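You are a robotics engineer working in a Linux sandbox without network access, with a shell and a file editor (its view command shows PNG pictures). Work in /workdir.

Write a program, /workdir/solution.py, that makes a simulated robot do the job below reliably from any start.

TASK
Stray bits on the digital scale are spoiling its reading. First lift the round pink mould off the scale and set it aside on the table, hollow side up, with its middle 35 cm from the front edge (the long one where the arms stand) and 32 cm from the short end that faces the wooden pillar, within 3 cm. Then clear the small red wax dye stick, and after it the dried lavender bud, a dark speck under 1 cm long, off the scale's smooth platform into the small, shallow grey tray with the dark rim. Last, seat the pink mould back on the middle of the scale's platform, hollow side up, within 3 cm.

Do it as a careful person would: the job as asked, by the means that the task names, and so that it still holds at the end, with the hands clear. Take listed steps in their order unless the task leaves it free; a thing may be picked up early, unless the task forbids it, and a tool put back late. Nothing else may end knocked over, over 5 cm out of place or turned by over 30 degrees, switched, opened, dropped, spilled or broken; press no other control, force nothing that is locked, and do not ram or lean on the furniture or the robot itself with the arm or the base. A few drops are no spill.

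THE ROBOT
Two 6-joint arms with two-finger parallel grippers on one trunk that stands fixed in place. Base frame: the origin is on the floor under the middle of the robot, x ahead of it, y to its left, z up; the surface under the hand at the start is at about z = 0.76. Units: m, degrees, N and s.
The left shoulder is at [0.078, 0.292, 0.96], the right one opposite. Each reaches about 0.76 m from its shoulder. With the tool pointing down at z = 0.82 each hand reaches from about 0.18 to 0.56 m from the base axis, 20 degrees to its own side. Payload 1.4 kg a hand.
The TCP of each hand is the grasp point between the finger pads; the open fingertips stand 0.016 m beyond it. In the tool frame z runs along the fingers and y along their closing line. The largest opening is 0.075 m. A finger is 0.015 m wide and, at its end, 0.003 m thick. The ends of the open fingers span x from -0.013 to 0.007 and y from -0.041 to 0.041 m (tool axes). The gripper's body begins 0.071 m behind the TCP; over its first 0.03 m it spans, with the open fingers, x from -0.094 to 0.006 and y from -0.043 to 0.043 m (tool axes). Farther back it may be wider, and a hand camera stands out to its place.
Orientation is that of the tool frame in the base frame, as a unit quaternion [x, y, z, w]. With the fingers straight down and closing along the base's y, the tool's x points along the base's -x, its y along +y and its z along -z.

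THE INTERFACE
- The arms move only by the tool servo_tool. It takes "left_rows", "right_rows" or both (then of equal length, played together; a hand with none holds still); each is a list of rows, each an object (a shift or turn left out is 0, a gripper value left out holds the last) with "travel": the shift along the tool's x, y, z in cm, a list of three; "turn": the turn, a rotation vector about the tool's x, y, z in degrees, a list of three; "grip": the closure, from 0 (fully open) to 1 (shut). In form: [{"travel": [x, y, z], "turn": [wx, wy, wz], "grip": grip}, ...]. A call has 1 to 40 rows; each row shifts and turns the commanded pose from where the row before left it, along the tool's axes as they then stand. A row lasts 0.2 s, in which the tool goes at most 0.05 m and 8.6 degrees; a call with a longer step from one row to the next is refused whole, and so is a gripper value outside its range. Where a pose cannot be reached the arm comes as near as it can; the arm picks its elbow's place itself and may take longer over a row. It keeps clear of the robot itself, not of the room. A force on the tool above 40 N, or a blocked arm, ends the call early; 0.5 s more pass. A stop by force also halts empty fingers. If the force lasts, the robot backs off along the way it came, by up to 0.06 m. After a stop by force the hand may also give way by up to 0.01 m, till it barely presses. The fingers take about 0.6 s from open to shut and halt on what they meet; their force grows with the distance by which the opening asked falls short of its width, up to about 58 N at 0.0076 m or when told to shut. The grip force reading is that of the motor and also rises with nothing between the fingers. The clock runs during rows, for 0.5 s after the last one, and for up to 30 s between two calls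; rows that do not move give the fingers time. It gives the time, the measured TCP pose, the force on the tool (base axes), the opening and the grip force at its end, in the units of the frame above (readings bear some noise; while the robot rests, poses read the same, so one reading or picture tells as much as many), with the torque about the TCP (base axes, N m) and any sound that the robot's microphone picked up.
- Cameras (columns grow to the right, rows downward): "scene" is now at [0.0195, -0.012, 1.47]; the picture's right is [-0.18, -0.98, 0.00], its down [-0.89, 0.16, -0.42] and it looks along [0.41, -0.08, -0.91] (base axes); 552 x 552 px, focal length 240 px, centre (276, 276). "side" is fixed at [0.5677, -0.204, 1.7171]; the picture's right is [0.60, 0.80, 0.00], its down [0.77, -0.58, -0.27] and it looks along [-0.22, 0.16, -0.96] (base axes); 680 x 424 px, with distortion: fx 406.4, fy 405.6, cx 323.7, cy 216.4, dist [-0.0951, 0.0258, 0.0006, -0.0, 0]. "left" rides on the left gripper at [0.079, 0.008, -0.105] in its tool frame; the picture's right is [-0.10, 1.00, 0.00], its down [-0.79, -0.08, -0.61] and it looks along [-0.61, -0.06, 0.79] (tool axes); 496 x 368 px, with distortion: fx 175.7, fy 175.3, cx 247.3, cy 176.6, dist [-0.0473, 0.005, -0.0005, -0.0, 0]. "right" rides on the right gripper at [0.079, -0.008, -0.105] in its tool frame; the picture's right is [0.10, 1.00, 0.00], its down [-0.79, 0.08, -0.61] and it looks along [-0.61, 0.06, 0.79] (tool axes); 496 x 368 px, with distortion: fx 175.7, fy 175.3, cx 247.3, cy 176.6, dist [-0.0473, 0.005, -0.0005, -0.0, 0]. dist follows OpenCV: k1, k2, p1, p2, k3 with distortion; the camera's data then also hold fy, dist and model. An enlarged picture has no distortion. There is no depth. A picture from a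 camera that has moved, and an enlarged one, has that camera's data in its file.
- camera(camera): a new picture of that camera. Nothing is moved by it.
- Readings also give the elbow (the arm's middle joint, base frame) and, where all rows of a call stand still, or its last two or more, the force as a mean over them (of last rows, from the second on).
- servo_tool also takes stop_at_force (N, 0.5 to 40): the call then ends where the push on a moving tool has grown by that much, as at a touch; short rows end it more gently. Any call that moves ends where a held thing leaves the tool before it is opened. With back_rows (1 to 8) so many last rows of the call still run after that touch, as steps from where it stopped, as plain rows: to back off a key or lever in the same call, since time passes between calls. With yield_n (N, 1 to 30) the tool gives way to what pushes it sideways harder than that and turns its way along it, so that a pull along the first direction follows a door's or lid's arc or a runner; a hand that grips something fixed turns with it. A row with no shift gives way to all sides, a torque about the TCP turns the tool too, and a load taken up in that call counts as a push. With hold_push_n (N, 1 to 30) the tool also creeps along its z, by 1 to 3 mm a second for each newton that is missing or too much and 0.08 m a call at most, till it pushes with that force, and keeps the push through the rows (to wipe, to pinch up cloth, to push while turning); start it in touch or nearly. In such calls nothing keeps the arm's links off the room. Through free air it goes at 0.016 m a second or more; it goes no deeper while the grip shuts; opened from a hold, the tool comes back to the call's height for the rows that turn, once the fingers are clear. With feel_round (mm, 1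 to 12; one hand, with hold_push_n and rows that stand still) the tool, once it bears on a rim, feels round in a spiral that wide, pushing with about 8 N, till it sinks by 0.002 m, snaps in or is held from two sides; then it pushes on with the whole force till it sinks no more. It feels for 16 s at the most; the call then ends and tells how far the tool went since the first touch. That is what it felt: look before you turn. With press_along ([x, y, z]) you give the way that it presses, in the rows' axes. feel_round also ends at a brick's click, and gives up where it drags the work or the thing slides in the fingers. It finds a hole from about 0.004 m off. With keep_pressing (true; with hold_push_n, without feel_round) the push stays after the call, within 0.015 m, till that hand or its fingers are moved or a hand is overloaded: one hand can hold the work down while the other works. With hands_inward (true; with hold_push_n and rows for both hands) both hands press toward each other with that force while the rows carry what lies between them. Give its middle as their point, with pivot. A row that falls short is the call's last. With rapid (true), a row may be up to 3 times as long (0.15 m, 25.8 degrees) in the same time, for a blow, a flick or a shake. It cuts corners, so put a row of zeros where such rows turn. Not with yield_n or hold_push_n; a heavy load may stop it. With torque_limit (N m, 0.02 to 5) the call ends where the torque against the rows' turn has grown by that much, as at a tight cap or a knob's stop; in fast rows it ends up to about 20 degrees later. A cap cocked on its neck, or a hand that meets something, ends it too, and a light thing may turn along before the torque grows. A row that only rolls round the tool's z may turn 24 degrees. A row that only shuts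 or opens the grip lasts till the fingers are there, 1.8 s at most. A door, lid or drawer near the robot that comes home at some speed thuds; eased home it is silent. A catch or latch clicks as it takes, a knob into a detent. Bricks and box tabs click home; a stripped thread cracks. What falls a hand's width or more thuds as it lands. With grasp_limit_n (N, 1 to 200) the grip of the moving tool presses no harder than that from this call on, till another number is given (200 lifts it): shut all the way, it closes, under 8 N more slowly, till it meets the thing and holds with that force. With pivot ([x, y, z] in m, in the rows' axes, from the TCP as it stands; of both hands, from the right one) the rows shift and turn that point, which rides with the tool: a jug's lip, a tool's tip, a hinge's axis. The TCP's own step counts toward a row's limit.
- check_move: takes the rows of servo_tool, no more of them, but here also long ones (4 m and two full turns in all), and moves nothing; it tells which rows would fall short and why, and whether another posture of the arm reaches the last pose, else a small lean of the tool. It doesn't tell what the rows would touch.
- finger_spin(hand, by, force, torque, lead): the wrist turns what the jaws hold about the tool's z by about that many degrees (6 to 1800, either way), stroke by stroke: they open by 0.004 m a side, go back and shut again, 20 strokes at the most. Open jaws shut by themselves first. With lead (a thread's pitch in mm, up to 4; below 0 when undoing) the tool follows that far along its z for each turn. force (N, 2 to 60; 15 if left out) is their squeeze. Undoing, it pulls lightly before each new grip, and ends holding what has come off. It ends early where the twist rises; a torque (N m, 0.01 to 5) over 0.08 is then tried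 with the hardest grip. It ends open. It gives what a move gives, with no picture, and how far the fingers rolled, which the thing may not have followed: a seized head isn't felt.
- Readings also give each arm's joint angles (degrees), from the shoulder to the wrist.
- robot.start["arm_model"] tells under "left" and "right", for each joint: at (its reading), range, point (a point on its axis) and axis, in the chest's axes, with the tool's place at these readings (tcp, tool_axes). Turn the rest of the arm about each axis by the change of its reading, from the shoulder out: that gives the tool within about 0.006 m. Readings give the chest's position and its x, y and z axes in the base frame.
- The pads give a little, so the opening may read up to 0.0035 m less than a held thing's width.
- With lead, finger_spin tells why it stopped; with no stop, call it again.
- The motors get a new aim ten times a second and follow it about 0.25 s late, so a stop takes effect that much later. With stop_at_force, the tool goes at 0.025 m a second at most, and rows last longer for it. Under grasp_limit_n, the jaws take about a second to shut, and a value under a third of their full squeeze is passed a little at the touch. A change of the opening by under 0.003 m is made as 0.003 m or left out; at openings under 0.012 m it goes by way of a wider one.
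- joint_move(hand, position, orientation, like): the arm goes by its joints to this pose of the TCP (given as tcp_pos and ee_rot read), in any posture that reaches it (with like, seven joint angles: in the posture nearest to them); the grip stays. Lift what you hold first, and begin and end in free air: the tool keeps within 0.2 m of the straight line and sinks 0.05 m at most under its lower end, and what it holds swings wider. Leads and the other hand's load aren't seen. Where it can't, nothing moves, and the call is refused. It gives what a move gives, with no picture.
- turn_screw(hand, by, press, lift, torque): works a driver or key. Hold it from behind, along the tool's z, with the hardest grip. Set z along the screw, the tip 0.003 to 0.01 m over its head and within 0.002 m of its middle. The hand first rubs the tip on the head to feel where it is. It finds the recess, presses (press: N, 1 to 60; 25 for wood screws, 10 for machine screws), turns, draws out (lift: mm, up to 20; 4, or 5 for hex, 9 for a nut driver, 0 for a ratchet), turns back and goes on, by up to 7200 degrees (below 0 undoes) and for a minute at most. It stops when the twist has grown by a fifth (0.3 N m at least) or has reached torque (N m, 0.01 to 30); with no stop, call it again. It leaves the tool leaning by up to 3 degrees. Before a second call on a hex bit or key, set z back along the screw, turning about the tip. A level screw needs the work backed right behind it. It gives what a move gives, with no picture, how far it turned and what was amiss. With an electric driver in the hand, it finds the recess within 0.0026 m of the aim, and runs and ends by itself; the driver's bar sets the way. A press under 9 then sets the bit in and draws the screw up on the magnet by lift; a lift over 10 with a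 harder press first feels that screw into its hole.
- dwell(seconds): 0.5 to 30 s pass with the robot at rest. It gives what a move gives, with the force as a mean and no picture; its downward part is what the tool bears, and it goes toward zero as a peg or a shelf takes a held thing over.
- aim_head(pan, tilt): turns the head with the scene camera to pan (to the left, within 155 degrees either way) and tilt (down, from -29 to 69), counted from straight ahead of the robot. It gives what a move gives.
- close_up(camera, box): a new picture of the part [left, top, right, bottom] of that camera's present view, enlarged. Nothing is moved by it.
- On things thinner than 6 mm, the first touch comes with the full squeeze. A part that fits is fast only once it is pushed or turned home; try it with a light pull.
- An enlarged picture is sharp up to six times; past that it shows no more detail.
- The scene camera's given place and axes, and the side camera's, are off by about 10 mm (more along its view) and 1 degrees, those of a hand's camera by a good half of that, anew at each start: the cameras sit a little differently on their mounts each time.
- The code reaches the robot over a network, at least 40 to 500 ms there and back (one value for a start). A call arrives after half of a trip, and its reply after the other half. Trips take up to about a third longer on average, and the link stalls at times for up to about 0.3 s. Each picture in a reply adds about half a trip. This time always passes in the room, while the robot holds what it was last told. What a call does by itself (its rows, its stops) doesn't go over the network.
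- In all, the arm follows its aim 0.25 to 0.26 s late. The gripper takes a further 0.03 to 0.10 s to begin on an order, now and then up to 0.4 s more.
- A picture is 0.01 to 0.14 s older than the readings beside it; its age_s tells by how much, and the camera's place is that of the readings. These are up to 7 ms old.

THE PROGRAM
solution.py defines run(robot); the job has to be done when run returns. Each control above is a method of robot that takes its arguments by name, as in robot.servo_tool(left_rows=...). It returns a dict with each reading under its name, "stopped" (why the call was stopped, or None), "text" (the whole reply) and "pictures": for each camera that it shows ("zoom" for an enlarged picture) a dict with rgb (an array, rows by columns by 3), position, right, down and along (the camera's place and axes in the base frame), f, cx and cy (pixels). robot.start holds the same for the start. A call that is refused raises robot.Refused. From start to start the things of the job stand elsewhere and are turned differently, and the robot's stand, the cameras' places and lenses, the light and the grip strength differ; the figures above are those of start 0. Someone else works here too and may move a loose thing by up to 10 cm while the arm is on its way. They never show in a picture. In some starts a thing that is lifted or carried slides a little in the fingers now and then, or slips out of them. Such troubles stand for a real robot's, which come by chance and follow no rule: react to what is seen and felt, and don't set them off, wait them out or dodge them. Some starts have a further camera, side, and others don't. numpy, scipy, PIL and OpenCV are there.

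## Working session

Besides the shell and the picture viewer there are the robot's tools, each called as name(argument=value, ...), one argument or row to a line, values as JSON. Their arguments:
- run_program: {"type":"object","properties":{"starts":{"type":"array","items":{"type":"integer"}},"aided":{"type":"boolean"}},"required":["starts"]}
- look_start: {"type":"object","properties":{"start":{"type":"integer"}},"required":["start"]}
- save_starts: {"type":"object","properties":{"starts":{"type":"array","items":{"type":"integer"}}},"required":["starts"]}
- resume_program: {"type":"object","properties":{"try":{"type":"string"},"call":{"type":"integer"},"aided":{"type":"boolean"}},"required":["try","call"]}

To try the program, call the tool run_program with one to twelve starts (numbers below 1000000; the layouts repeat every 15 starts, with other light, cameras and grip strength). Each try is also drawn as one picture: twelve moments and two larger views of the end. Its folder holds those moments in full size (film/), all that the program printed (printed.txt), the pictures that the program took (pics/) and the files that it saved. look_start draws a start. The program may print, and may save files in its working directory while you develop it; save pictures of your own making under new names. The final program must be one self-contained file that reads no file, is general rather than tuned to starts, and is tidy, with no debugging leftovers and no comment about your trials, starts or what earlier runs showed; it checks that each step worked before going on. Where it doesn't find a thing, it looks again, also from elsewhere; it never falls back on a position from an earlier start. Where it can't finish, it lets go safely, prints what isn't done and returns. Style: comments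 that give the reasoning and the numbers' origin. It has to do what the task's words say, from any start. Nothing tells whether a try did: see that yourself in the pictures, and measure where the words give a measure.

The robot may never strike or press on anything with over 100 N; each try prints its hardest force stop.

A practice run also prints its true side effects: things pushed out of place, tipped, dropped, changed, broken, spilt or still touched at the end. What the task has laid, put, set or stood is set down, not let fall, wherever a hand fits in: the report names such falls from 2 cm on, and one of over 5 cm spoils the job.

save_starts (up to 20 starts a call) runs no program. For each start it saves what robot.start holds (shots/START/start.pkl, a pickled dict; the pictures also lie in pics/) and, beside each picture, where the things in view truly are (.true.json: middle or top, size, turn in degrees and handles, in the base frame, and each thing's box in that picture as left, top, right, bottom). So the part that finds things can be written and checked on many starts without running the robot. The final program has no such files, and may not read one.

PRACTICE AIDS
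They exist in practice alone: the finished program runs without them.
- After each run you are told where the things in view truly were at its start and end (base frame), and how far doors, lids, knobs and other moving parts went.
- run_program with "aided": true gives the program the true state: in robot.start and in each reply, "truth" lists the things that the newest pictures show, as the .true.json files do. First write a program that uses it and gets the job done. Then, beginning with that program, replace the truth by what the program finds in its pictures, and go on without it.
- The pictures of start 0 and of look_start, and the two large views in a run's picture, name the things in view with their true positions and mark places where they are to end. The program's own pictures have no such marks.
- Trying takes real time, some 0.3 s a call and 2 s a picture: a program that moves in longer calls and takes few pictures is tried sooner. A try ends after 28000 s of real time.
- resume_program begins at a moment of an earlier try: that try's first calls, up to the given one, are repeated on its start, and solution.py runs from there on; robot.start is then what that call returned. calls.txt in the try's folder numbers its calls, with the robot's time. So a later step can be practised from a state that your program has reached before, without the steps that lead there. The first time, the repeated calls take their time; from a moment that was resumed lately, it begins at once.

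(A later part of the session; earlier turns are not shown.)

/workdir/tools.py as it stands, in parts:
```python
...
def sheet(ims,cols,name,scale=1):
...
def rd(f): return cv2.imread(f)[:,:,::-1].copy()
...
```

run_program(
  starts=[54,55,56,57,58,59,60,61,62,63,64,65],
  aided=false,
)

```text
start 54: the program ran to its end; ended at 257 s after 188 calls; force stops 0; side effects: none; picture: runs/036_start54/film.png
truly, at the start (base frame, m): seven-petal silicone mould middle [0.45, 0.108, 0.812], turned -90.0 degrees; white desk top top [0.44, -0.25, 0.76], turned -90.0 degrees; wax dye stick middle [0.475, 0.013, 0.807], turned -90.0 degrees; small weighing tray top [0.459, -0.277, 0.763], turned -100.0 degrees; scale platform top [0.45, 0.068, 0.801], turned -90.0 degrees; tare button middle [0.4, -0.046, 0.783], slid to -0.0 (shut 0.0, open 0.002); wax blossom middle [0.535, 0.611, 0.767], turned -95.0 degrees; wax pumpkin middle [0.532, 0.649, 0.771], turned -102.0 degrees; small weighing tray middle [0.459, -0.277, 0.766], turned -100.0 degrees; wax star middle [0.586, 0.606, 0.765], turned -93.0 degrees; wax rose middle [0.6, 0.365, 0.775], turned -90.0 degrees; wax daisy middle [0.536, 0.691, 0.765], turned -84.0 degrees; wax medallion middle [0.587, 0.66, 0.766], turned -99.0 degrees; scale power button middle [0.506, -0.045, 0.784], slid to -0.0 (shut 0.0, open 0.002); wax bear middle [0.638, 0.612, 0.77], turned -79.0 degrees; small wax daisy middle [0.579, 0.699, 0.765], turned -96.0 degrees
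truly, at the end (base frame, m): seven-petal silicone mould middle [0.456, 0.072, 0.812], turned -92.0 degrees; white desk top top [0.44, -0.25, 0.76], turned -90.0 degrees; wax dye stick middle [0.459, -0.272, 0.77], turned -100.0 degrees; small weighing tray top [0.453, -0.276, 0.763], turned -101.0 degrees; dried lavender bud middle [0.417, -0.281, 0.765], turned 80.0 degrees; scale platform top [0.45, 0.068, 0.801], turned -90.0 degrees; small weighing tray middle [0.453, -0.276, 0.766], turned -101.0 degrees; wax rose middle [0.6, 0.365, 0.775], turned -90.0 degrees; wax pumpkin middle [0.532, 0.649, 0.771], turned -102.0 degrees; wax daisy middle [0.536, 0.691, 0.765], turned -84.0 degrees; wax bear middle [0.638, 0.612, 0.77], turned -79.0 degrees; wax leaf middle [0.536, 0.738, 0.765], turned -103.0 degrees; small wax daisy middle [0.579, 0.699, 0.765], turned -96.0 degrees; wax peony middle [0.636, 0.653, 0.77], turned -110.0 degrees; drawer lock middle [0.246, -0.07, 0.712], turned to -0.0 degrees (shut 0.0, open 90.0); digital scale middle [0.45, 0.053, 0.78], turned 0.0 degrees
truly, parts that move: tare button slides from 0 (shut) to 2 (open) mm: -0 at the start, -0 to -0 on the way, -0 at the end; scale power button slides from 0 (shut) to 2 (open) mm: -0 at the start, -0 to -0 on the way, -0 at the end; lockable drawer slides from 0 (shut) to 330 (open) mm: 0 at the start, 0 to 0 on the way, 0 at the end; blue hand fan rotor turns from 0 (shut) to 360 (open) degrees: 0 at the start, 0 to 0 on the way, 0 at the end; black hand fan rotor turns from 0 (shut) to 360 (open) degrees: 0 at the start, 0 to 0 on the way, 0 at the end; drawer lock turns from 0 (shut) to 90 (open) degrees: -0 at the start, -0 to -0 on the way, -0 at the end
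All is done.

start 55: the program ran to its end; ended at 472 s after 283 calls; force stops 0; side effects: none; picture: runs/036_start55/film.png
truly, at the start (base frame, m): seven-petal silicone mould middle [0.4, 0.108, 0.812], turned -90.0 degrees; white desk top top [0.39, -0.25, 0.76], turned -90.0 degrees; wax dye stick middle [0.425, 0.013, 0.807], turned -90.0 degrees; small weighing tray top [0.442, -0.253, 0.763], turned -63.0 degrees; scale platform top [0.4, 0.068, 0.801], turned -90.0 degrees; small weighing tray middle [0.442, -0.253, 0.766], turned -63.0 degrees; tare button middle [0.35, -0.046, 0.783], slid to -0.0 (shut 0.0, open 0.002); scale power button middle [0.456, -0.045, 0.784], slid to -0.0 (shut 0.0, open 0.002); digital scale middle [0.4, 0.052, 0.78], turned 0.0 degrees; blue hand fan rotor middle [0.659, -0.215, 0.803], turned to 0.0 degrees (shut 0.0, open 360.0); blue hand fan middle [0.661, -0.254, 0.792], turned -87.0 degrees; lockable drawer middle [0.344, -0.067, 0.64], slid to 0.0 (shut 0.0, open 0.33); black hand fan rotor middle [0.712, -0.209, 0.844], turned to 0.0 degrees (shut 0.0, open 360.0); black hand fan middle [0.701, -0.258, 0.831], turned -103.0 degrees; stick box middle [0.659, -0.327, 0.775], turned -90.0 degrees; slotted basket middle [0.681, -0.288, 0.795], turned -90.0 degrees
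truly, at the end (base frame, m): seven-petal silicone mould middle [0.404, 0.07, 0.812], turned -92.0 degrees; white desk top top [0.39, -0.25, 0.76], turned -90.0 degrees; wax dye stick middle [0.437, -0.253, 0.77], turned -63.0 degrees; small weighing tray top [0.429, -0.258, 0.763], turned -53.0 degrees; dried lavender bud middle [0.417, -0.291, 0.765], turned -60.0 degrees; scale platform top [0.4, 0.068, 0.801], turned -90.0 degrees; wax blossom middle [0.485, 0.611, 0.767], turned -95.0 degrees; wax rose middle [0.55, 0.365, 0.775], turned -90.0 degrees; wax pumpkin middle [0.482, 0.649, 0.771], turned -102.0 degrees; wax star middle [0.536, 0.606, 0.765], turned -93.0 degrees; small weighing tray middle [0.429, -0.258, 0.766], turned -53.0 degrees; wax daisy middle [0.486, 0.691, 0.765], turned -84.0 degrees; wax medallion middle [0.537, 0.66, 0.766], turned -99.0 degrees; wax bear middle [0.588, 0.612, 0.77], turned -79.0 degrees; small wax daisy middle [0.529, 0.699, 0.765], turned -96.0 degrees; wax leaf middle [0.486, 0.738, 0.765], turned -103.0 degrees
truly, parts that move: tare button slides from 0 (shut) to 2 (open) mm: -0 at the start, -0 to -0 on the way, -0 at the end; scale power button slides from 0 (shut) to 2 (open) mm: -0 at the start, -0 to -0 on the way, -0 at the end; blue hand fan rotor turns from 0 (shut) to 360 (open) degrees: 0 at the start, 0 to 0 on the way, 0 at the end; lockable drawer slides from 0 (shut) to 330 (open) mm: 0 at the start, 0 to 0 on the way, 0 at the end; black hand fan rotor turns from 0 (shut) to 360 (open) degrees: 0 at the start, 0 to 0 on the way, 0 at the end; blue hand fan button slides from 0 (shut) to 2 (open) mm: -0 at the start, -0 to -0 on the way, -0 at the end; black hand fan button slides from 0 (shut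) to 2 (open) mm: -0 at the start, -0 to -0 on the way, -0 at the end
Looking again, as the bud is not where it was.
Looking again, as the bud is not where it was.
Looking again, as the tray keeps moving.
All is done.

start 56: the program ran to its end; ended at 294 s after 198 calls; force stops 0; side effects: none; picture: runs/036_start56/film.png
truly, at the start (base frame, m): seven-petal silicone mould middle [0.4, 0.108, 0.812], turned -90.0 degrees; white desk top top [0.39, -0.25, 0.76], turned -90.0 degrees; wax dye stick middle [0.425, 0.013, 0.807], turned -90.0 degrees; small weighing tray top [0.26, -0.143, 0.763], turned 51.0 degrees; scale platform top [0.4, 0.068, 0.801], turned -90.0 degrees; tare button middle [0.35, -0.046, 0.783], slid to -0.0 (shut 0.0, open 0.002); small weighing tray middle [0.26, -0.143, 0.766], turned 51.0 degrees; scale power button middle [0.456, -0.045, 0.784], slid to -0.0 (shut 0.0, open 0.002); digital scale middle [0.4, 0.052, 0.78], turned 0.0 degrees; blue hand fan rotor middle [0.659, -0.215, 0.803], turned to 0.0 degrees (shut 0.0, open 360.0); blue hand fan middle [0.661, -0.254, 0.792], turned -87.0 degrees; lockable drawer middle [0.344, -0.067, 0.64], slid to 0.0 (shut 0.0, open 0.33); black hand fan rotor middle [0.712, -0.209, 0.844], turned to 0.0 degrees (shut 0.0, open 360.0); black hand fan middle [0.701, -0.258, 0.831], turned -103.0 degrees; stick box middle [0.659, -0.327, 0.775], turned -90.0 degrees; slotted basket middle [0.681, -0.288, 0.795], turned -90.0 degrees
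truly, at the end (base frame, m): seven-petal silicone mould middle [0.402, 0.069, 0.812], turned -92.0 degrees; white desk top top [0.39, -0.25, 0.76], turned -90.0 degrees; wax dye stick middle [0.27, -0.151, 0.77], turned 52.0 degrees; small weighing tray top [0.26, -0.149, 0.763], turned 52.0 degrees; dried lavender bud middle [0.23, -0.136, 0.765], turned -127.0 degrees; scale platform top [0.399, 0.068, 0.801], turned -90.0 degrees; wax blossom middle [0.485, 0.611, 0.767], turned -95.0 degrees; wax rose middle [0.55, 0.365, 0.775], turned -90.0 degrees; wax pumpkin middle [0.482, 0.649, 0.771], turned -102.0 degrees; wax star middle [0.536, 0.606, 0.765], turned -93.0 degrees; small weighing tray middle [0.26, -0.149, 0.766], turned 52.0 degrees; wax daisy middle [0.486, 0.691, 0.765], turned -84.0 degrees; wax medallion middle [0.537, 0.66, 0.766], turned -99.0 degrees; wax bear middle [0.588, 0.612, 0.77], turned -79.0 degrees; small wax daisy middle [0.529, 0.699, 0.765], turned -96.0 degrees; wax leaf middle [0.486, 0.738, 0.765], turned -103.0 degrees
truly, parts that move: tare button slides from 0 (shut) to 2 (open) mm: -0 at the start, -0 to -0 on the way, -0 at the end; scale power button slides from 0 (shut) to 2 (open) mm: -0 at the start, -0 to -0 on the way, -0 at the end; blue hand fan rotor turns from 0 (shut) to 360 (open) degrees: 0 at the start, 0 to 0 on the way, 0 at the end; lockable drawer slides from 0 (shut) to 330 (open) mm: 0 at the start, 0 to 0 on the way, 0 at the end; black hand fan rotor turns from 0 (shut) to 360 (open) degrees: 0 at the start, 0 to 0 on the way, 0 at the end
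All is done.

start 57: the program ran to its end; ended at 254 s after 177 calls; force stops 0; side effects: none; picture: runs/036_start57/film.png
truly, at the start (base frame, m): seven-petal silicone mould middle [0.4, 0.058, 0.812], turned -90.0 degrees; white desk top top [0.39, -0.3, 0.76], turned -90.0 degrees; wax dye stick middle [0.425, -0.037, 0.807], turned -90.0 degrees; small weighing tray top [0.379, -0.19, 0.763], turned -20.0 degrees; scale platform top [0.4, 0.018, 0.801], turned -90.0 degrees; small weighing tray middle [0.379, -0.19, 0.766], turned -20.0 degrees; tare button middle [0.35, -0.096, 0.783], slid to -0.0 (shut 0.0, open 0.002); scale power button middle [0.456, -0.095, 0.784], slid to -0.0 (shut 0.0, open 0.002); wax blossom middle [0.485, 0.561, 0.767], turned -95.0 degrees; wax pumpkin middle [0.482, 0.599, 0.771], turned -102.0 degrees; wax star middle [0.536, 0.556, 0.765], turned -93.0 degrees; digital scale middle [0.4, 0.002, 0.78], turned 0.0 degrees; wax daisy middle [0.486, 0.641, 0.765], turned -84.0 degrees; wax medallion middle [0.537, 0.61, 0.766], turned -99.0 degrees; wax rose middle [0.55, 0.315, 0.775], turned -90.0 degrees; wax bear middle [0.588, 0.562, 0.77], turned -79.0 degrees
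truly, at the end (base frame, m): seven-petal silicone mould middle [0.403, 0.019, 0.812], turned -89.0 degrees; white desk top top [0.39, -0.3, 0.76], turned -90.0 degrees; wax dye stick middle [0.38, -0.188, 0.77], turned -20.0 degrees; small weighing tray top [0.377, -0.191, 0.763], turned -18.0 degrees; dried lavender bud middle [0.369, -0.157, 0.765], turned -109.0 degrees; scale platform top [0.4, 0.018, 0.801], turned -90.0 degrees; wax blossom middle [0.485, 0.561, 0.767], turned -95.0 degrees; wax pumpkin middle [0.482, 0.599, 0.771], turned -102.0 degrees; wax star middle [0.536, 0.556, 0.765], turned -93.0 degrees; wax daisy middle [0.486, 0.641, 0.765], turned -84.0 degrees; wax rose middle [0.55, 0.315, 0.775], turned -90.0 degrees; wax medallion middle [0.537, 0.61, 0.766], turned -99.0 degrees; small weighing tray middle [0.377, -0.191, 0.766], turned -18.0 degrees; wax leaf middle [0.486, 0.688, 0.765], turned -103.0 degrees; small wax daisy middle [0.529, 0.649, 0.765], turned -96.0 degrees; wax bear middle [0.588, 0.562, 0.77], turned -79.0 degrees
truly, parts that move: tare button slides from 0 (shut) to 2 (open) mm: -0 at the start, -0 to -0 on the way, -0 at the end; scale power button slides from 0 (shut) to 2 (open) mm: -0 at the start, -0 to -0 on the way, -0 at the end; lockable drawer slides from 0 (shut) to 330 (open) mm: 0 at the start, 0 to 0 on the way, 0 at the end; blue hand fan rotor turns from 0 (shut) to 360 (open) degrees: 0 at the start, 0 to 0 on the way, 0 at the end; black hand fan rotor turns from 0 (shut) to 360 (open) degrees: 0 at the start, 0 to 0 on the way, 0 at the end; blue hand fan button slides from 0 (shut) to 2 (open) mm: -0 at the start, -0 to -0 on the way, -0 at the end
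All is done.

start 58: the program ran to its end; ended at 246 s after 177 calls; force stops 0; side effects: none; picture: runs/036_start58/film.png
truly, at the start (base frame, m): seven-petal silicone mould middle [0.4, 0.108, 0.812], turned -90.0 degrees; white desk top top [0.39, -0.25, 0.76], turned -90.0 degrees; wax dye stick middle [0.425, 0.013, 0.807], turned -90.0 degrees; small weighing tray top [0.43, -0.27, 0.763], turned -118.0 degrees; scale platform top [0.4, 0.068, 0.801], turned -90.0 degrees; small weighing tray middle [0.43, -0.27, 0.766], turned -118.0 degrees; tare button middle [0.35, -0.046, 0.783], slid to -0.0 (shut 0.0, open 0.002); scale power button middle [0.456, -0.045, 0.784], slid to -0.0 (shut 0.0, open 0.002); digital scale middle [0.4, 0.052, 0.78], turned 0.0 degrees; lockable drawer middle [0.344, -0.067, 0.64], slid to 0.0 (shut 0.0, open 0.33); blue hand fan rotor middle [0.659, -0.215, 0.803], turned to 0.0 degrees (shut 0.0, open 360.0); blue hand fan middle [0.661, -0.254, 0.792], turned -87.0 degrees; black hand fan rotor middle [0.712, -0.209, 0.844], turned to 0.0 degrees (shut 0.0, open 360.0); stick box middle [0.659, -0.327, 0.775], turned -90.0 degrees; black hand fan middle [0.701, -0.258, 0.831], turned -103.0 degrees; small five-petal silicone mould middle [0.659, -0.358, 0.798], turned -90.0 degrees
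truly, at the end (base frame, m): seven-petal silicone mould middle [0.404, 0.069, 0.812], turned -92.0 degrees; white desk top top [0.39, -0.25, 0.76], turned -90.0 degrees; wax dye stick middle [0.434, -0.275, 0.77], turned -115.0 degrees; small weighing tray top [0.425, -0.275, 0.763], turned -119.0 degrees; dried lavender bud middle [0.386, -0.274, 0.765], turned -119.0 degrees; scale platform top [0.4, 0.068, 0.801], turned -90.0 degrees; wax blossom middle [0.485, 0.611, 0.767], turned -95.0 degrees; wax rose middle [0.55, 0.365, 0.775], turned -90.0 degrees; small weighing tray middle [0.425, -0.275, 0.766], turned -119.0 degrees; wax pumpkin middle [0.482, 0.649, 0.771], turned -102.0 degrees; wax star middle [0.536, 0.606, 0.765], turned -93.0 degrees; wax daisy middle [0.486, 0.691, 0.765], turned -84.0 degrees; wax medallion middle [0.537, 0.66, 0.766], turned -99.0 degrees; wax bear middle [0.588, 0.612, 0.77], turned -79.0 degrees; small wax daisy middle [0.529, 0.699, 0.765], turned -96.0 degrees; wax leaf middle [0.486, 0.738, 0.765], turned -103.0 degrees
truly, parts that move: tare button slides from 0 (shut) to 2 (open) mm: -0 at the start, -0 to -0 on the way, -0 at the end; scale power button slides from 0 (shut) to 2 (open) mm: -0 at the start, -0 to -0 on the way, -0 at the end; lockable drawer slides from 0 (shut) to 330 (open) mm: 0 at the start, 0 to 0 on the way, 0 at the end; blue hand fan rotor turns from 0 (shut) to 360 (open) degrees: 0 at the start, 0 to 0 on the way, 0 at the end; black hand fan rotor turns from 0 (shut) to 360 (open) degrees: 0 at the start, 0 to 0 on the way, 0 at the end; black hand fan button slides from 0 (shut) to 2 (open) mm: -0 at the start, -0 to -0 on the way, -0 at the end
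All is done.

start 59: the program ran to its end; ended at 261 s after 176 calls; force stops 0; side effects: none; picture: runs/036_start59/film.png
truly, at the start (base frame, m): seven-petal silicone mould middle [0.4, 0.108, 0.812], turned -90.0 degrees; white desk top top [0.39, -0.25, 0.76], turned -90.0 degrees; wax dye stick middle [0.425, 0.013, 0.807], turned -90.0 degrees; small weighing tray top [0.38, -0.216, 0.763], turned -122.0 degrees; scale platform top [0.4, 0.068, 0.801], turned -90.0 degrees; small weighing tray middle [0.38, -0.216, 0.766], turned -122.0 degrees; tare button middle [0.35, -0.046, 0.783], slid to -0.0 (shut 0.0, open 0.002); scale power button middle [0.456, -0.045, 0.784], slid to -0.0 (shut 0.0, open 0.002); wax blossom middle [0.485, 0.611, 0.767], turned -95.0 degrees; wax pumpkin middle [0.482, 0.649, 0.771], turned -102.0 degrees; wax star middle [0.536, 0.606, 0.765], turned -93.0 degrees; wax rose middle [0.55, 0.365, 0.775], turned -90.0 degrees; wax daisy middle [0.486, 0.691, 0.765], turned -84.0 degrees; digital scale middle [0.4, 0.052, 0.78], turned 0.0 degrees; wax medallion middle [0.537, 0.66, 0.766], turned -99.0 degrees; wax bear middle [0.588, 0.612, 0.77], turned -79.0 degrees
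truly, at the end (base frame, m): seven-petal silicone mould middle [0.404, 0.07, 0.812], turned -91.0 degrees; white desk top top [0.39, -0.25, 0.76], turned -90.0 degrees; wax dye stick middle [0.384, -0.221, 0.77], turned -126.0 degrees; small weighing tray top [0.375, -0.222, 0.763], turned -121.0 degrees; dried lavender bud middle [0.336, -0.219, 0.765], turned 148.0 degrees; scale platform top [0.4, 0.068, 0.801], turned -90.0 degrees; wax blossom middle [0.485, 0.611, 0.767], turned -95.0 degrees; small weighing tray middle [0.375, -0.222, 0.766], turned -121.0 degrees; wax rose middle [0.55, 0.365, 0.775], turned -90.0 degrees; wax pumpkin middle [0.482, 0.649, 0.771], turned -102.0 degrees; wax star middle [0.536, 0.606, 0.765], turned -93.0 degrees; wax daisy middle [0.486, 0.691, 0.765], turned -84.0 degrees; wax medallion middle [0.537, 0.66, 0.766], turned -99.0 degrees; wax bear middle [0.588, 0.612, 0.77], turned -79.0 degrees; small wax daisy middle [0.529, 0.699, 0.765], turned -96.0 degrees; wax leaf middle [0.486, 0.738, 0.765], turned -103.0 degrees
truly, parts that move: tare button slides from 0 (shut) to 2 (open) mm: -0 at the start, -0 to -0 on the way, -0 at the end; scale power button slides from 0 (shut) to 2 (open) mm: -0 at the start, -0 to -0 on the way, -0 at the end; lockable drawer slides from 0 (shut) to 330 (open) mm: 0 at the start, 0 to 0 on the way, 0 at the end; black hand fan rotor turns from 0 (shut) to 360 (open) degrees: 0 at the start, 0 to 0 on the way, 0 at the end; black hand fan button slides from 0 (shut) to 2 (open) mm: -0 at the start, -0 to -0 on the way, -0 at the end
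All is done.

start 60: the program ran to its end; ended at 253 s after 182 calls; force stops 0; side effects: none; picture: runs/036_start60/film.png
truly, at the start (base frame, m): seven-petal silicone mould middle [0.4, 0.158, 0.812], turned -90.0 degrees; white desk top top [0.39, -0.2, 0.76], turned -90.0 degrees; wax dye stick middle [0.425, 0.063, 0.807], turned -90.0 degrees; small weighing tray top [0.415, -0.13, 0.763], turned -131.0 degrees; scale platform top [0.4, 0.118, 0.801], turned -90.0 degrees; digital scale middle [0.4, 0.102, 0.78], turned 0.0 degrees; small weighing tray middle [0.415, -0.13, 0.766], turned -131.0 degrees; tare button middle [0.35, 0.004, 0.783], slid to -0.0 (shut 0.0, open 0.002); scale power button middle [0.456, 0.005, 0.784], slid to -0.0 (shut 0.0, open 0.002); steel tray middle [0.625, 0.235, 0.769], turned -90.0 degrees; lockable drawer middle [0.344, -0.017, 0.64], slid to 0.0 (shut 0.0, open 0.33); blue hand fan rotor middle [0.659, -0.165, 0.803], turned to 0.0 degrees (shut 0.0, open 360.0); blue hand fan button middle [0.661, -0.213, 0.808], slid to -0.0 (shut 0.0, open 0.002); blue hand fan middle [0.661, -0.204, 0.792], turned -87.0 degrees; large fresh five-petal wax flower middle [0.65, 0.285, 0.778], turned -90.0 degrees; five-petal silicone mould middle [0.65, 0.285, 0.777], turned -90.0 degrees
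truly, at the end (base frame, m): seven-petal silicone mould middle [0.401, 0.118, 0.812], turned -91.0 degrees; white desk top top [0.39, -0.2, 0.76], turned -90.0 degrees; wax dye stick middle [0.41, -0.137, 0.77], turned -126.0 degrees; small weighing tray top [0.405, -0.139, 0.763], turned -127.0 degrees; dried lavender bud middle [0.373, -0.14, 0.765], turned -37.0 degrees; scale platform top [0.4, 0.118, 0.801], turned -90.0 degrees; wax rose middle [0.55, 0.415, 0.775], turned -90.0 degrees; wax blossom middle [0.485, 0.661, 0.767], turned -95.0 degrees; wax star middle [0.536, 0.656, 0.765], turned -93.0 degrees; digital scale middle [0.4, 0.103, 0.78], turned 0.0 degrees; wax bear middle [0.588, 0.662, 0.77], turned -79.0 degrees; drawer key middle [0.672, 0.465, 0.762], turned -70.0 degrees; small weighing tray middle [0.405, -0.139, 0.766], turned -127.0 degrees; large fresh five-petal wax flower middle [0.65, 0.285, 0.778], turned -90.0 degrees; five-petal silicone mould middle [0.65, 0.285, 0.777], turned -90.0 degrees; steel tray middle [0.625, 0.235, 0.769], turned -90.0 degrees
truly, parts that move: tare button slides from 0 (shut) to 2 (open) mm: -0 at the start, -0 to -0 on the way, -0 at the end; scale power button slides from 0 (shut) to 2 (open) mm: -0 at the start, -0 to -0 on the way, -0 at the end; lockable drawer slides from 0 (shut) to 330 (open) mm: 0 at the start, 0 to 0 on the way, 0 at the end; blue hand fan rotor turns from 0 (shut) to 360 (open) degrees: 0 at the start, 0 to 0 on the way, 0 at the end; blue hand fan button slides from 0 (shut) to 2 (open) mm: -0 at the start, -0 to -0 on the way, -0 at the end; black hand fan button slides from 0 (shut) to 2 (open) mm: -0 at the start, -0 to -0 on the way, -0 at the end; black hand fan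 rotor turns from 0 (shut) to 360 (open) degrees: 0 at the start, 0 to 0 on the way, 0 at the end
All is done.

start 61: the program ran to its end; ended at 252 s after 178 calls; force stops 0; side effects: none; picture: runs/036_start61/film.png
truly, at the start (base frame, m): seven-petal silicone mould middle [0.35, 0.108, 0.812], turned -90.0 degrees; white desk top top [0.34, -0.25, 0.76], turned -90.0 degrees; wax dye stick middle [0.375, 0.013, 0.807], turned -90.0 degrees; small weighing tray top [0.258, -0.11, 0.763], turned -86.0 degrees; scale platform top [0.35, 0.068, 0.801], turned -90.0 degrees; small weighing tray middle [0.258, -0.11, 0.766], turned -86.0 degrees; tare button middle [0.3, -0.046, 0.783], slid to -0.0 (shut 0.0, open 0.002); digital scale middle [0.35, 0.052, 0.78], turned 0.0 degrees; scale power button middle [0.406, -0.045, 0.784], slid to -0.0 (shut 0.0, open 0.002); blue hand fan rotor middle [0.609, -0.215, 0.803], turned to 0.0 degrees (shut 0.0, open 360.0); blue hand fan button middle [0.611, -0.263, 0.808], slid to -0.0 (shut 0.0, open 0.002); blue hand fan middle [0.611, -0.254, 0.792], turned -87.0 degrees; black hand fan middle [0.651, -0.258, 0.831], turned -103.0 degrees; stick box middle [0.609, -0.327, 0.775], turned -90.0 degrees; small five-petal silicone mould middle [0.609, -0.358, 0.798], turned -90.0 degrees; slotted basket middle [0.631, -0.288, 0.795], turned -90.0 degrees
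truly, at the end (base frame, m): seven-petal silicone mould middle [0.353, 0.069, 0.812], turned -92.0 degrees; white desk top top [0.34, -0.25, 0.76], turned -90.0 degrees; wax dye stick middle [0.262, -0.104, 0.77], turned -84.0 degrees; small weighing tray top [0.258, -0.114, 0.763], turned -86.0 degrees; dried lavender bud middle [0.283, -0.131, 0.765], turned -89.0 degrees; scale platform top [0.35, 0.068, 0.801], turned -90.0 degrees; wax rose middle [0.5, 0.365, 0.775], turned -90.0 degrees; wax blossom middle [0.435, 0.611, 0.767], turned -95.0 degrees; wax pumpkin middle [0.432, 0.649, 0.771], turned -102.0 degrees; wax star middle [0.486, 0.606, 0.765], turned -93.0 degrees; wax daisy middle [0.436, 0.691, 0.765], turned -84.0 degrees; wax medallion middle [0.487, 0.66, 0.766], turned -99.0 degrees; wax bear middle [0.538, 0.612, 0.77], turned -79.0 degrees; small wax daisy middle [0.479, 0.699, 0.765], turned -96.0 degrees; wax peony middle [0.536, 0.653, 0.77], turned -110.0 degrees; drawer key middle [0.621, 0.415, 0.762], turned -70.0 degrees
truly, parts that move: tare button slides from 0 (shut) to 2 (open) mm: -0 at the start, -0 to -0 on the way, -0 at the end; scale power button slides from 0 (shut) to 2 (open) mm: -0 at the start, -0 to -0 on the way, -0 at the end; blue hand fan rotor turns from 0 (shut) to 360 (open) degrees: 0 at the start, 0 to 0 on the way, 0 at the end; blue hand fan button slides from 0 (shut) to 2 (open) mm: -0 at the start, -0 to -0 on the way, -0 at the end; black hand fan button slides from 0 (shut) to 2 (open) mm: -0 at the start, -0 to -0 on the way, -0 at the end
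All is done.

start 62: the program ran to its end; ended at 244 s after 174 calls; force stops 0; side effects: none; picture: runs/036_start62/film.png
truly, at the start (base frame, m): seven-petal silicone mould middle [0.4, 0.158, 0.812], turned -90.0 degrees; white desk top top [0.39, -0.2, 0.76], turned -90.0 degrees; wax dye stick middle [0.425, 0.063, 0.807], turned -90.0 degrees; small weighing tray top [0.483, -0.177, 0.763], turned -145.0 degrees; scale platform top [0.4, 0.118, 0.801], turned -90.0 degrees; digital scale middle [0.4, 0.102, 0.78], turned 0.0 degrees; small weighing tray middle [0.483, -0.177, 0.766], turned -145.0 degrees; tare button middle [0.35, 0.004, 0.783], slid to -0.0 (shut 0.0, open 0.002); scale power button middle [0.456, 0.005, 0.784], slid to -0.0 (shut 0.0, open 0.002); steel tray middle [0.625, 0.235, 0.769], turned -90.0 degrees; blue hand fan rotor middle [0.659, -0.165, 0.803], turned to 0.0 degrees (shut 0.0, open 360.0); blue hand fan middle [0.661, -0.204, 0.792], turned -87.0 degrees; wax rose middle [0.55, 0.415, 0.775], turned -90.0 degrees; large fresh five-petal wax flower middle [0.65, 0.285, 0.778], turned -90.0 degrees; five-petal silicone mould middle [0.65, 0.285, 0.777], turned -90.0 degrees; stick box middle [0.659, -0.277, 0.775], turned -90.0 degrees
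truly, at the end (base frame, m): seven-petal silicone mould middle [0.405, 0.123, 0.812], turned -85.0 degrees; white desk top top [0.39, -0.2, 0.76], turned -90.0 degrees; wax dye stick middle [0.486, -0.182, 0.77], turned -148.0 degrees; small weighing tray top [0.476, -0.184, 0.763], turned -145.0 degrees; dried lavender bud middle [0.466, -0.202, 0.765], turned -53.0 degrees; scale platform top [0.4, 0.118, 0.801], turned -90.0 degrees; wax rose middle [0.55, 0.415, 0.775], turned -90.0 degrees; wax blossom middle [0.485, 0.661, 0.767], turned -95.0 degrees; wax pumpkin middle [0.482, 0.699, 0.771], turned -102.0 degrees; wax star middle [0.536, 0.656, 0.765], turned -93.0 degrees; wax daisy middle [0.486, 0.741, 0.765], turned -84.0 degrees; digital scale middle [0.4, 0.103, 0.78], turned 0.0 degrees; wax medallion middle [0.537, 0.71, 0.766], turned -99.0 degrees; wax bear middle [0.588, 0.662, 0.77], turned -79.0 degrees; small weighing tray middle [0.476, -0.184, 0.766], turned -145.0 degrees; drawer key middle [0.672, 0.465, 0.762], turned -70.0 degrees
truly, parts that move: tare button slides from 0 (shut) to 2 (open) mm: -0 at the start, -0 to -0 on the way, -0 at the end; scale power button slides from 0 (shut) to 2 (open) mm: -0 at the start, -0 to -0 on the way, -0 at the end; blue hand fan rotor turns from 0 (shut) to 360 (open) degrees: 0 at the start, 0 to 0 on the way, 0 at the end; black hand fan rotor turns from 0 (shut) to 360 (open) degrees: 0 at the start, 0 to 0 on the way, 0 at the end; black hand fan button slides from 0 (shut) to 2 (open) mm: -0 at the start, -0 to -0 on the way, -0 at the end; blue hand fan button slides from 0 (shut) to 2 (open) mm: -0 at the start, -0 to -0 on the way, -0 at the end
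All is done.

start 63: the program ran to its end; ended at 293 s after 209 calls; force stops 0; side effects: none; picture: runs/036_start63/film.png
truly, at the start (base frame, m): seven-petal silicone mould middle [0.35, 0.158, 0.812], turned -90.0 degrees; white desk top top [0.34, -0.2, 0.76], turned -90.0 degrees; wax dye stick middle [0.375, 0.063, 0.807], turned -90.0 degrees; small weighing tray top [0.456, -0.185, 0.763], turned -153.0 degrees; scale platform top [0.35, 0.118, 0.801], turned -90.0 degrees; digital scale middle [0.35, 0.102, 0.78], turned 0.0 degrees; scale power button middle [0.406, 0.005, 0.784], slid to -0.0 (shut 0.0, open 0.002); tare button middle [0.3, 0.004, 0.783], slid to -0.0 (shut 0.0, open 0.002); small weighing tray middle [0.456, -0.185, 0.766], turned -153.0 degrees; steel tray middle [0.575, 0.235, 0.769], turned -90.0 degrees; large fresh five-petal wax flower middle [0.6, 0.285, 0.778], turned -90.0 degrees; five-petal silicone mould middle [0.6, 0.285, 0.777], turned -90.0 degrees; wax dye stick middle [0.643, 0.053, 0.77], turned -87.0 degrees; wax rose middle [0.5, 0.415, 0.775], turned -90.0 degrees; modelling tool middle [0.619, -0.029, 0.77], turned -84.0 degrees; blue hand fan middle [0.611, -0.204, 0.792], turned -87.0 degrees
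truly, at the end (base frame, m): seven-petal silicone mould middle [0.35, 0.119, 0.812], turned -89.0 degrees; white desk top top [0.34, -0.2, 0.76], turned -90.0 degrees; wax dye stick middle [0.45, -0.178, 0.77], turned -156.0 degrees; small weighing tray top [0.455, -0.189, 0.763], turned -155.0 degrees; dried lavender bud middle [0.453, -0.227, 0.765], turned -153.0 degrees; scale platform top [0.35, 0.119, 0.801], turned -90.0 degrees; wax rose middle [0.5, 0.415, 0.775], turned -90.0 degrees; wax blossom middle [0.435, 0.661, 0.767], turned -95.0 degrees; wax star middle [0.486, 0.656, 0.765], turned -93.0 degrees; wax pumpkin middle [0.432, 0.699, 0.771], turned -102.0 degrees; drawer key middle [0.622, 0.465, 0.762], turned -70.0 degrees; wax bear middle [0.538, 0.662, 0.77], turned -79.0 degrees; wax medallion middle [0.487, 0.71, 0.766], turned -99.0 degrees; wax daisy middle [0.436, 0.741, 0.765], turned -84.0 degrees; large fresh five-petal wax flower middle [0.6, 0.285, 0.778], turned -90.0 degrees; five-petal silicone mould middle [0.6, 0.285, 0.777], turned -90.0 degrees
truly, parts that move: scale power button slides from 0 (shut) to 2 (open) mm: -0 at the start, -0 to -0 on the way, -0 at the end; tare button slides from 0 (shut) to 2 (open) mm: -0 at the start, -0 to -0 on the way, -0 at the end; black hand fan rotor turns from 0 (shut) to 360 (open) degrees: 0 at the start, 0 to 0 on the way, 0 at the end; black hand fan button slides from 0 (shut) to 2 (open) mm: -0 at the start, -0 to -0 on the way, -0 at the end; blue hand fan rotor turns from 0 (shut) to 360 (open) degrees: 0 at the start, 0 to 0 on the way, 0 at the end; blue hand fan button slides from 0 (shut) to 2 (open) mm: -0 at the start, -0 to -0 on the way, -0 at the end
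Looking again, as a move ended early: stopped in row 5 (right hand): the held thing left the tool; the commanded pose is now the measured one.
All is done.

start 64: the program ran to its end; ended at 267 s after 172 calls; force stops 0; side effects: none; picture: runs/036_start64/film.png
truly, at the start (base frame, m): seven-petal silicone mould middle [0.4, 0.058, 0.812], turned -90.0 degrees; white desk top top [0.39, -0.3, 0.76], turned -90.0 degrees; wax dye stick middle [0.425, -0.037, 0.807], turned -90.0 degrees; small weighing tray top [0.299, -0.262, 0.763], turned 137.0 degrees; scale platform top [0.4, 0.018, 0.801], turned -90.0 degrees; small weighing tray middle [0.299, -0.262, 0.766], turned 137.0 degrees; tare button middle [0.35, -0.096, 0.783], slid to -0.0 (shut 0.0, open 0.002); wax blossom middle [0.485, 0.561, 0.767], turned -95.0 degrees; wax pumpkin middle [0.482, 0.599, 0.771], turned -102.0 degrees; wax star middle [0.536, 0.556, 0.765], turned -93.0 degrees; scale power button middle [0.456, -0.095, 0.784], slid to -0.0 (shut 0.0, open 0.002); wax rose middle [0.55, 0.315, 0.775], turned -90.0 degrees; wax daisy middle [0.486, 0.641, 0.765], turned -84.0 degrees; wax medallion middle [0.537, 0.61, 0.766], turned -99.0 degrees; wax bear middle [0.588, 0.562, 0.77], turned -79.0 degrees; small wax daisy middle [0.529, 0.649, 0.765], turned -96.0 degrees
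truly, at the end (base frame, m): seven-petal silicone mould middle [0.402, 0.018, 0.812], turned -94.0 degrees; white desk top top [0.39, -0.3, 0.76], turned -90.0 degrees; wax dye stick middle [0.306, -0.266, 0.77], turned -45.0 degrees; small weighing tray top [0.3, -0.264, 0.763], turned 137.0 degrees; dried lavender bud middle [0.306, -0.235, 0.765], turned -133.0 degrees; scale platform top [0.4, 0.018, 0.801], turned -90.0 degrees; small weighing tray middle [0.3, -0.264, 0.766], turned 137.0 degrees; wax blossom middle [0.485, 0.561, 0.767], turned -95.0 degrees; wax pumpkin middle [0.482, 0.599, 0.771], turned -102.0 degrees; wax star middle [0.536, 0.556, 0.765], turned -93.0 degrees; wax daisy middle [0.486, 0.641, 0.765], turned -84.0 degrees; wax rose middle [0.55, 0.315, 0.775], turned -90.0 degrees; wax medallion middle [0.537, 0.61, 0.766], turned -99.0 degrees; wax leaf middle [0.486, 0.688, 0.765], turned -103.0 degrees; small wax daisy middle [0.529, 0.649, 0.765], turned -96.0 degrees; wax bear middle [0.588, 0.562, 0.77], turned -79.0 degrees
truly, parts that move: tare button slides from 0 (shut) to 2 (open) mm: -0 at the start, -0 to -0 on the way, -0 at the end; scale power button slides from 0 (shut) to 2 (open) mm: -0 at the start, -0 to -0 on the way, -0 at the end; lockable drawer slides from 0 (shut) to 330 (open) mm: 0 at the start, 0 to 0 on the way, 0 at the end; blue hand fan rotor turns from 0 (shut) to 360 (open) degrees: 0 at the start, 0 to 0 on the way, 0 at the end; black hand fan rotor turns from 0 (shut) to 360 (open) degrees: 0 at the start, 0 to 0 on the way, 0 at the end; blue hand fan button slides from 0 (shut) to 2 (open) mm: -0 at the start, -0 to -0 on the way, -0 at the end
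All is done.

start 65: the program ran to its end; ended at 252 s after 176 calls; force stops 0; side effects: none; picture: runs/036_start65/film.png
truly, at the start (base frame, m): seven-petal silicone mould middle [0.4, 0.108, 0.812], turned -90.0 degrees; white desk top top [0.39, -0.25, 0.76], turned -90.0 degrees; wax dye stick middle [0.425, 0.013, 0.807], turned -90.0 degrees; small weighing tray top [0.309, -0.225, 0.763], turned 80.0 degrees; scale platform top [0.4, 0.068, 0.801], turned -90.0 degrees; small weighing tray middle [0.309, -0.225, 0.766], turned 80.0 degrees; tare button middle [0.35, -0.046, 0.783], slid to -0.0 (shut 0.0, open 0.002); scale power button middle [0.456, -0.045, 0.784], slid to -0.0 (shut 0.0, open 0.002); blue hand fan rotor middle [0.659, -0.215, 0.803], turned to 0.0 degrees (shut 0.0, open 360.0); blue hand fan middle [0.661, -0.254, 0.792], turned -87.0 degrees; digital scale middle [0.4, 0.052, 0.78], turned 0.0 degrees; stick box middle [0.659, -0.327, 0.775], turned -90.0 degrees; small five-petal silicone mould middle [0.659, -0.358, 0.798], turned -90.0 degrees; slotted basket middle [0.681, -0.288, 0.795], turned -90.0 degrees; black hand fan middle [0.701, -0.258, 0.831], turned -103.0 degrees; lockable drawer middle [0.344, -0.067, 0.64], slid to 0.0 (shut 0.0, open 0.33)
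truly, at the end (base frame, m): seven-petal silicone mould middle [0.404, 0.072, 0.812], turned -87.0 degrees; white desk top top [0.39, -0.25, 0.76], turned -90.0 degrees; wax dye stick middle [0.314, -0.217, 0.77], turned -94.0 degrees; small weighing tray top [0.309, -0.225, 0.763], turned 81.0 degrees; dried lavender bud middle [0.336, -0.243, 0.765], turned 170.0 degrees; scale platform top [0.4, 0.068, 0.801], turned -90.0 degrees; small weighing tray middle [0.309, -0.225, 0.766], turned 81.0 degrees; wax blossom middle [0.485, 0.611, 0.767], turned -95.0 degrees; wax rose middle [0.55, 0.365, 0.775], turned -90.0 degrees; wax pumpkin middle [0.482, 0.649, 0.771], turned -102.0 degrees; wax star middle [0.536, 0.606, 0.765], turned -93.0 degrees; wax daisy middle [0.486, 0.691, 0.765], turned -84.0 degrees; wax medallion middle [0.537, 0.66, 0.766], turned -99.0 degrees; wax bear middle [0.588, 0.612, 0.77], turned -79.0 degrees; small wax daisy middle [0.529, 0.699, 0.765], turned -96.0 degrees; wax leaf middle [0.486, 0.738, 0.765], turned -103.0 degrees
truly, parts that move: tare button slides from 0 (shut) to 2 (open) mm: -0 at the start, -0 to -0 on the way, -0 at the end; scale power button slides from 0 (shut) to 2 (open) mm: -0 at the start, -0 to -0 on the way, -0 at the end; blue hand fan rotor turns from 0 (shut) to 360 (open) degrees: 0 at the start, 0 to 0 on the way, 0 at the end; lockable drawer slides from 0 (shut) to 330 (open) mm: 0 at the start, 0 to 0 on the way, 0 at the end; black hand fan rotor turns from 0 (shut) to 360 (open) degrees: 0 at the start, 0 to 0 on the way, 0 at the end
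All is done.
```

View /workdir/runs/036_start55/film.png

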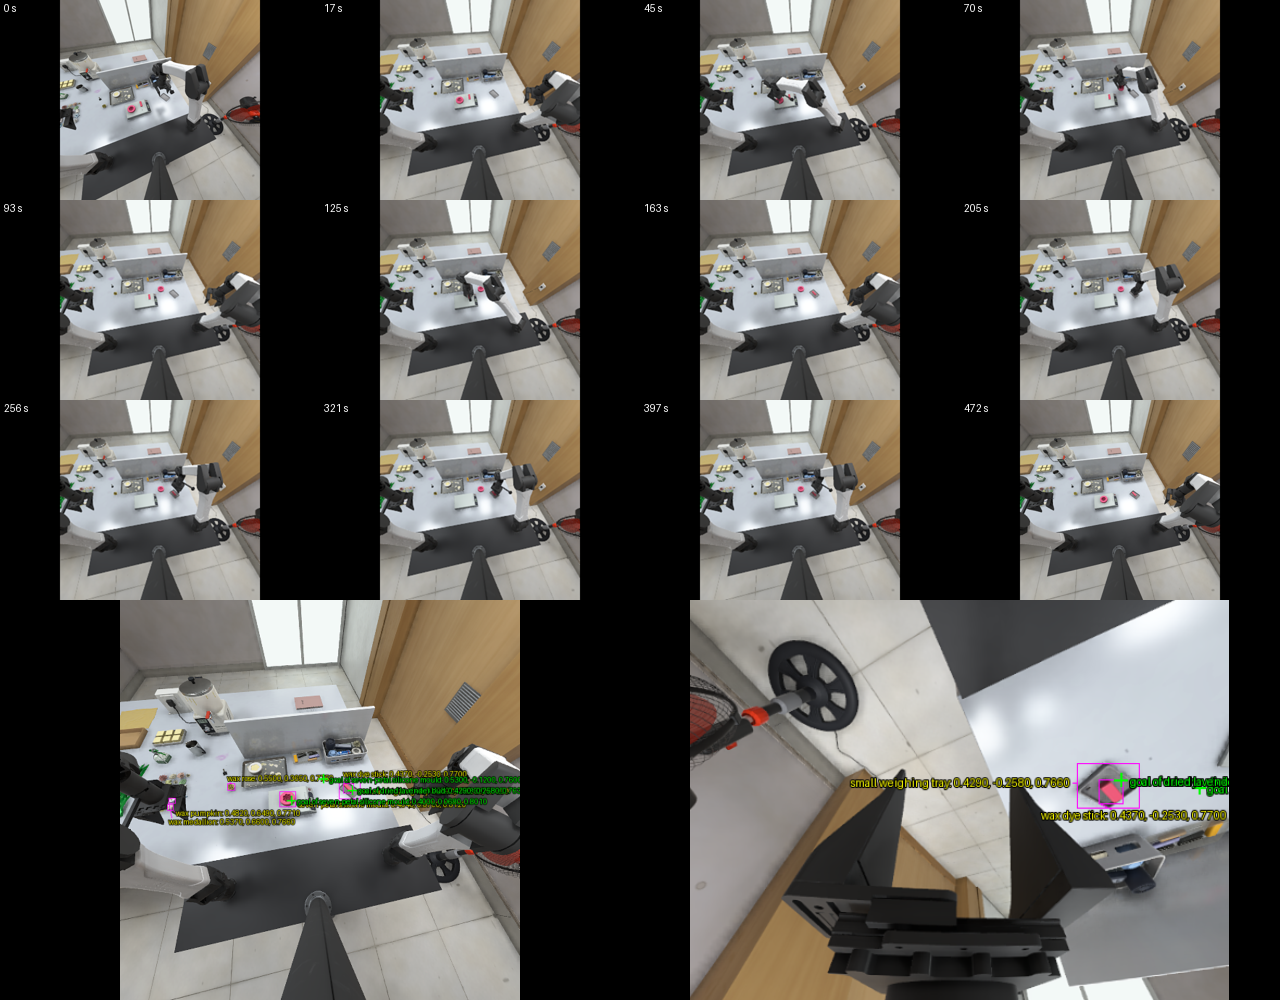

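```bash
cd /workdir && ls runs/036_start55 runs/036_start55/film; ls runs/036_start55/pics | grep png | tr '\n' ' '; echo; cut -c1-110 runs/036_start55/calls.txt | sed -n '1,12p'; grep -n -E "close_up|camera" runs/036_start55/calls.txt | cut -c1-90 | sed -n '20,80p'
```

```text
runs/036_start55:
calls.txt
film
film.png
pics
printed.txt
solution.py

runs/036_start55/film:
00_0s.png
01_17s.png
02_45s.png
03_70s.png
04_93s.png
05_125s.png
06_163s.png
07_205s.png
08_256s.png
09_321s.png
10_397s.png
11_472s.png
000_left.png 000_right.png 000_scene.png 000_side.png 001_right.png 002_scene.png 008_scene.png 009_zoom.png 010_zoom.png 011_zoom.png 012_zoom.png 016_zoom.png 019_zoom.png 021_zoom.png 024_zoom.png 028_zoom.png 029_zoom.png 035_zoom.png 036_zoom.png 041_zoom.png 072_zoom.png 073_zoom.png 077_zoom.png 078_zoom.png 086_zoom.png 087_zoom.png 101_zoom.png 120_zoom.png 121_zoom.png 126_zoom.png 132_zoom.png 140_zoom.png 146_zoom.png 147_zoom.png 166_zoom.png 167_zoom.png 168_zoom.png 170_zoom.png 174_zoom.png 180_zoom.png 187_zoom.png 188_zoom.png 189_zoom.png 192_zoom.png 195_zoom.png 198_zoom.png 204_zoom.png 205_zoom.png 206_zoom.png 209_zoom.png 212_zoom.png 219_zoom.png 227_zoom.png 242_zoom.png 247_zoom.png 248_zoom.png 251_zoom.png 253_zoom.png 254_zoom.png 256_zoom.png 258_zoom.png 259_zoom.png 261_zoom.png 262_zoom.png 282_zoom.png 283_zoom.png 284_zoom.png 288_zoom.png 293_zoom.png 298_zoom.png 321_zoom.png 322_zoom.png 323_zoom.png 
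1 0.2 s camera
2 0.8 s camera
3 2.4 s servo_tool
4 5.6 s servo_tool
5 7.1 s aim_head
6 8.4 s dwell
7 8.7 s camera
8 9.2 s close_up
9 10.2 s close_up
10 10.9 s close_up
11 11.8 s close_up
12 17.1 s servo_tool
63:63 109.2 s close_up
70:70 116.4 s close_up
71:71 118.8 s close_up
82:82 137.6 s close_up
99:99 161.8 s close_up
100:100 162.5 s close_up
103:103 175.6 s close_up
109:109 181.8 s close_up
116:116 188.8 s close_up
121:121 199.7 s close_up
122:122 201.0 s close_up
138:138 228.4 s close_up
139:139 229.3 s close_up
140:140 232.2 s close_up
142:142 238.6 s close_up
145:145 244.0 s close_up
151:151 250.5 s close_up
157:157 261.1 s close_up
158:158 262.0 s close_up
159:159 266.5 s close_up
161:161 272.9 s close_up
164:164 279.3 s close_up
167:167 284.3 s close_up
172:172 294.1 s close_up
173:173 295.0 s close_up
174:174 298.5 s close_up
176:176 305.1 s close_up
179:179 310.4 s close_up
186:186 317.9 s close_up
193:193 324.8 s close_up
207:207 339.8 s close_up
212:212 351.1 s close_up
213:213 352.7 s close_up
215:215 358.3 s close_up
217:217 361.3 s close_up
218:218 362.7 s close_up
220:220 365.7 s close_up
222:222 368.6 s close_up
223:223 369.7 s close_up
225:225 375.7 s close_up
226:226 376.9 s close_up
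244:244 406.1 s close_up
245:245 406.9 s close_up
246:246 410.3 s close_up
249:249 418.6 s close_up
254:254 423.8 s close_up
259:259 429.2 s close_up
281:281 467.5 s close_up
282:282 468.3 s close_up
283:283 471.9 s close_up
```

```bash
cd /workdir && python - <<'E'
from tools import *
ims=[]
for n in (120,140,146,147,166,168,170,174,180,187,189,204,206,209,227,242,247,251,253,256,258,261,282,284):
    i=rd(f'runs/036_start55/pics/{n:03d}_zoom.png')
    if i.shape[0]>400: i=cv2.resize(i,(369,369),interpolation=cv2.INTER_AREA)
    cv2.putText(i,str(n),(4,22),0,0.8,(255,255,0),2); ims.append(i)
sheet(ims,4,'v/a.png',0.68)
E
```

```text
(no output)
```

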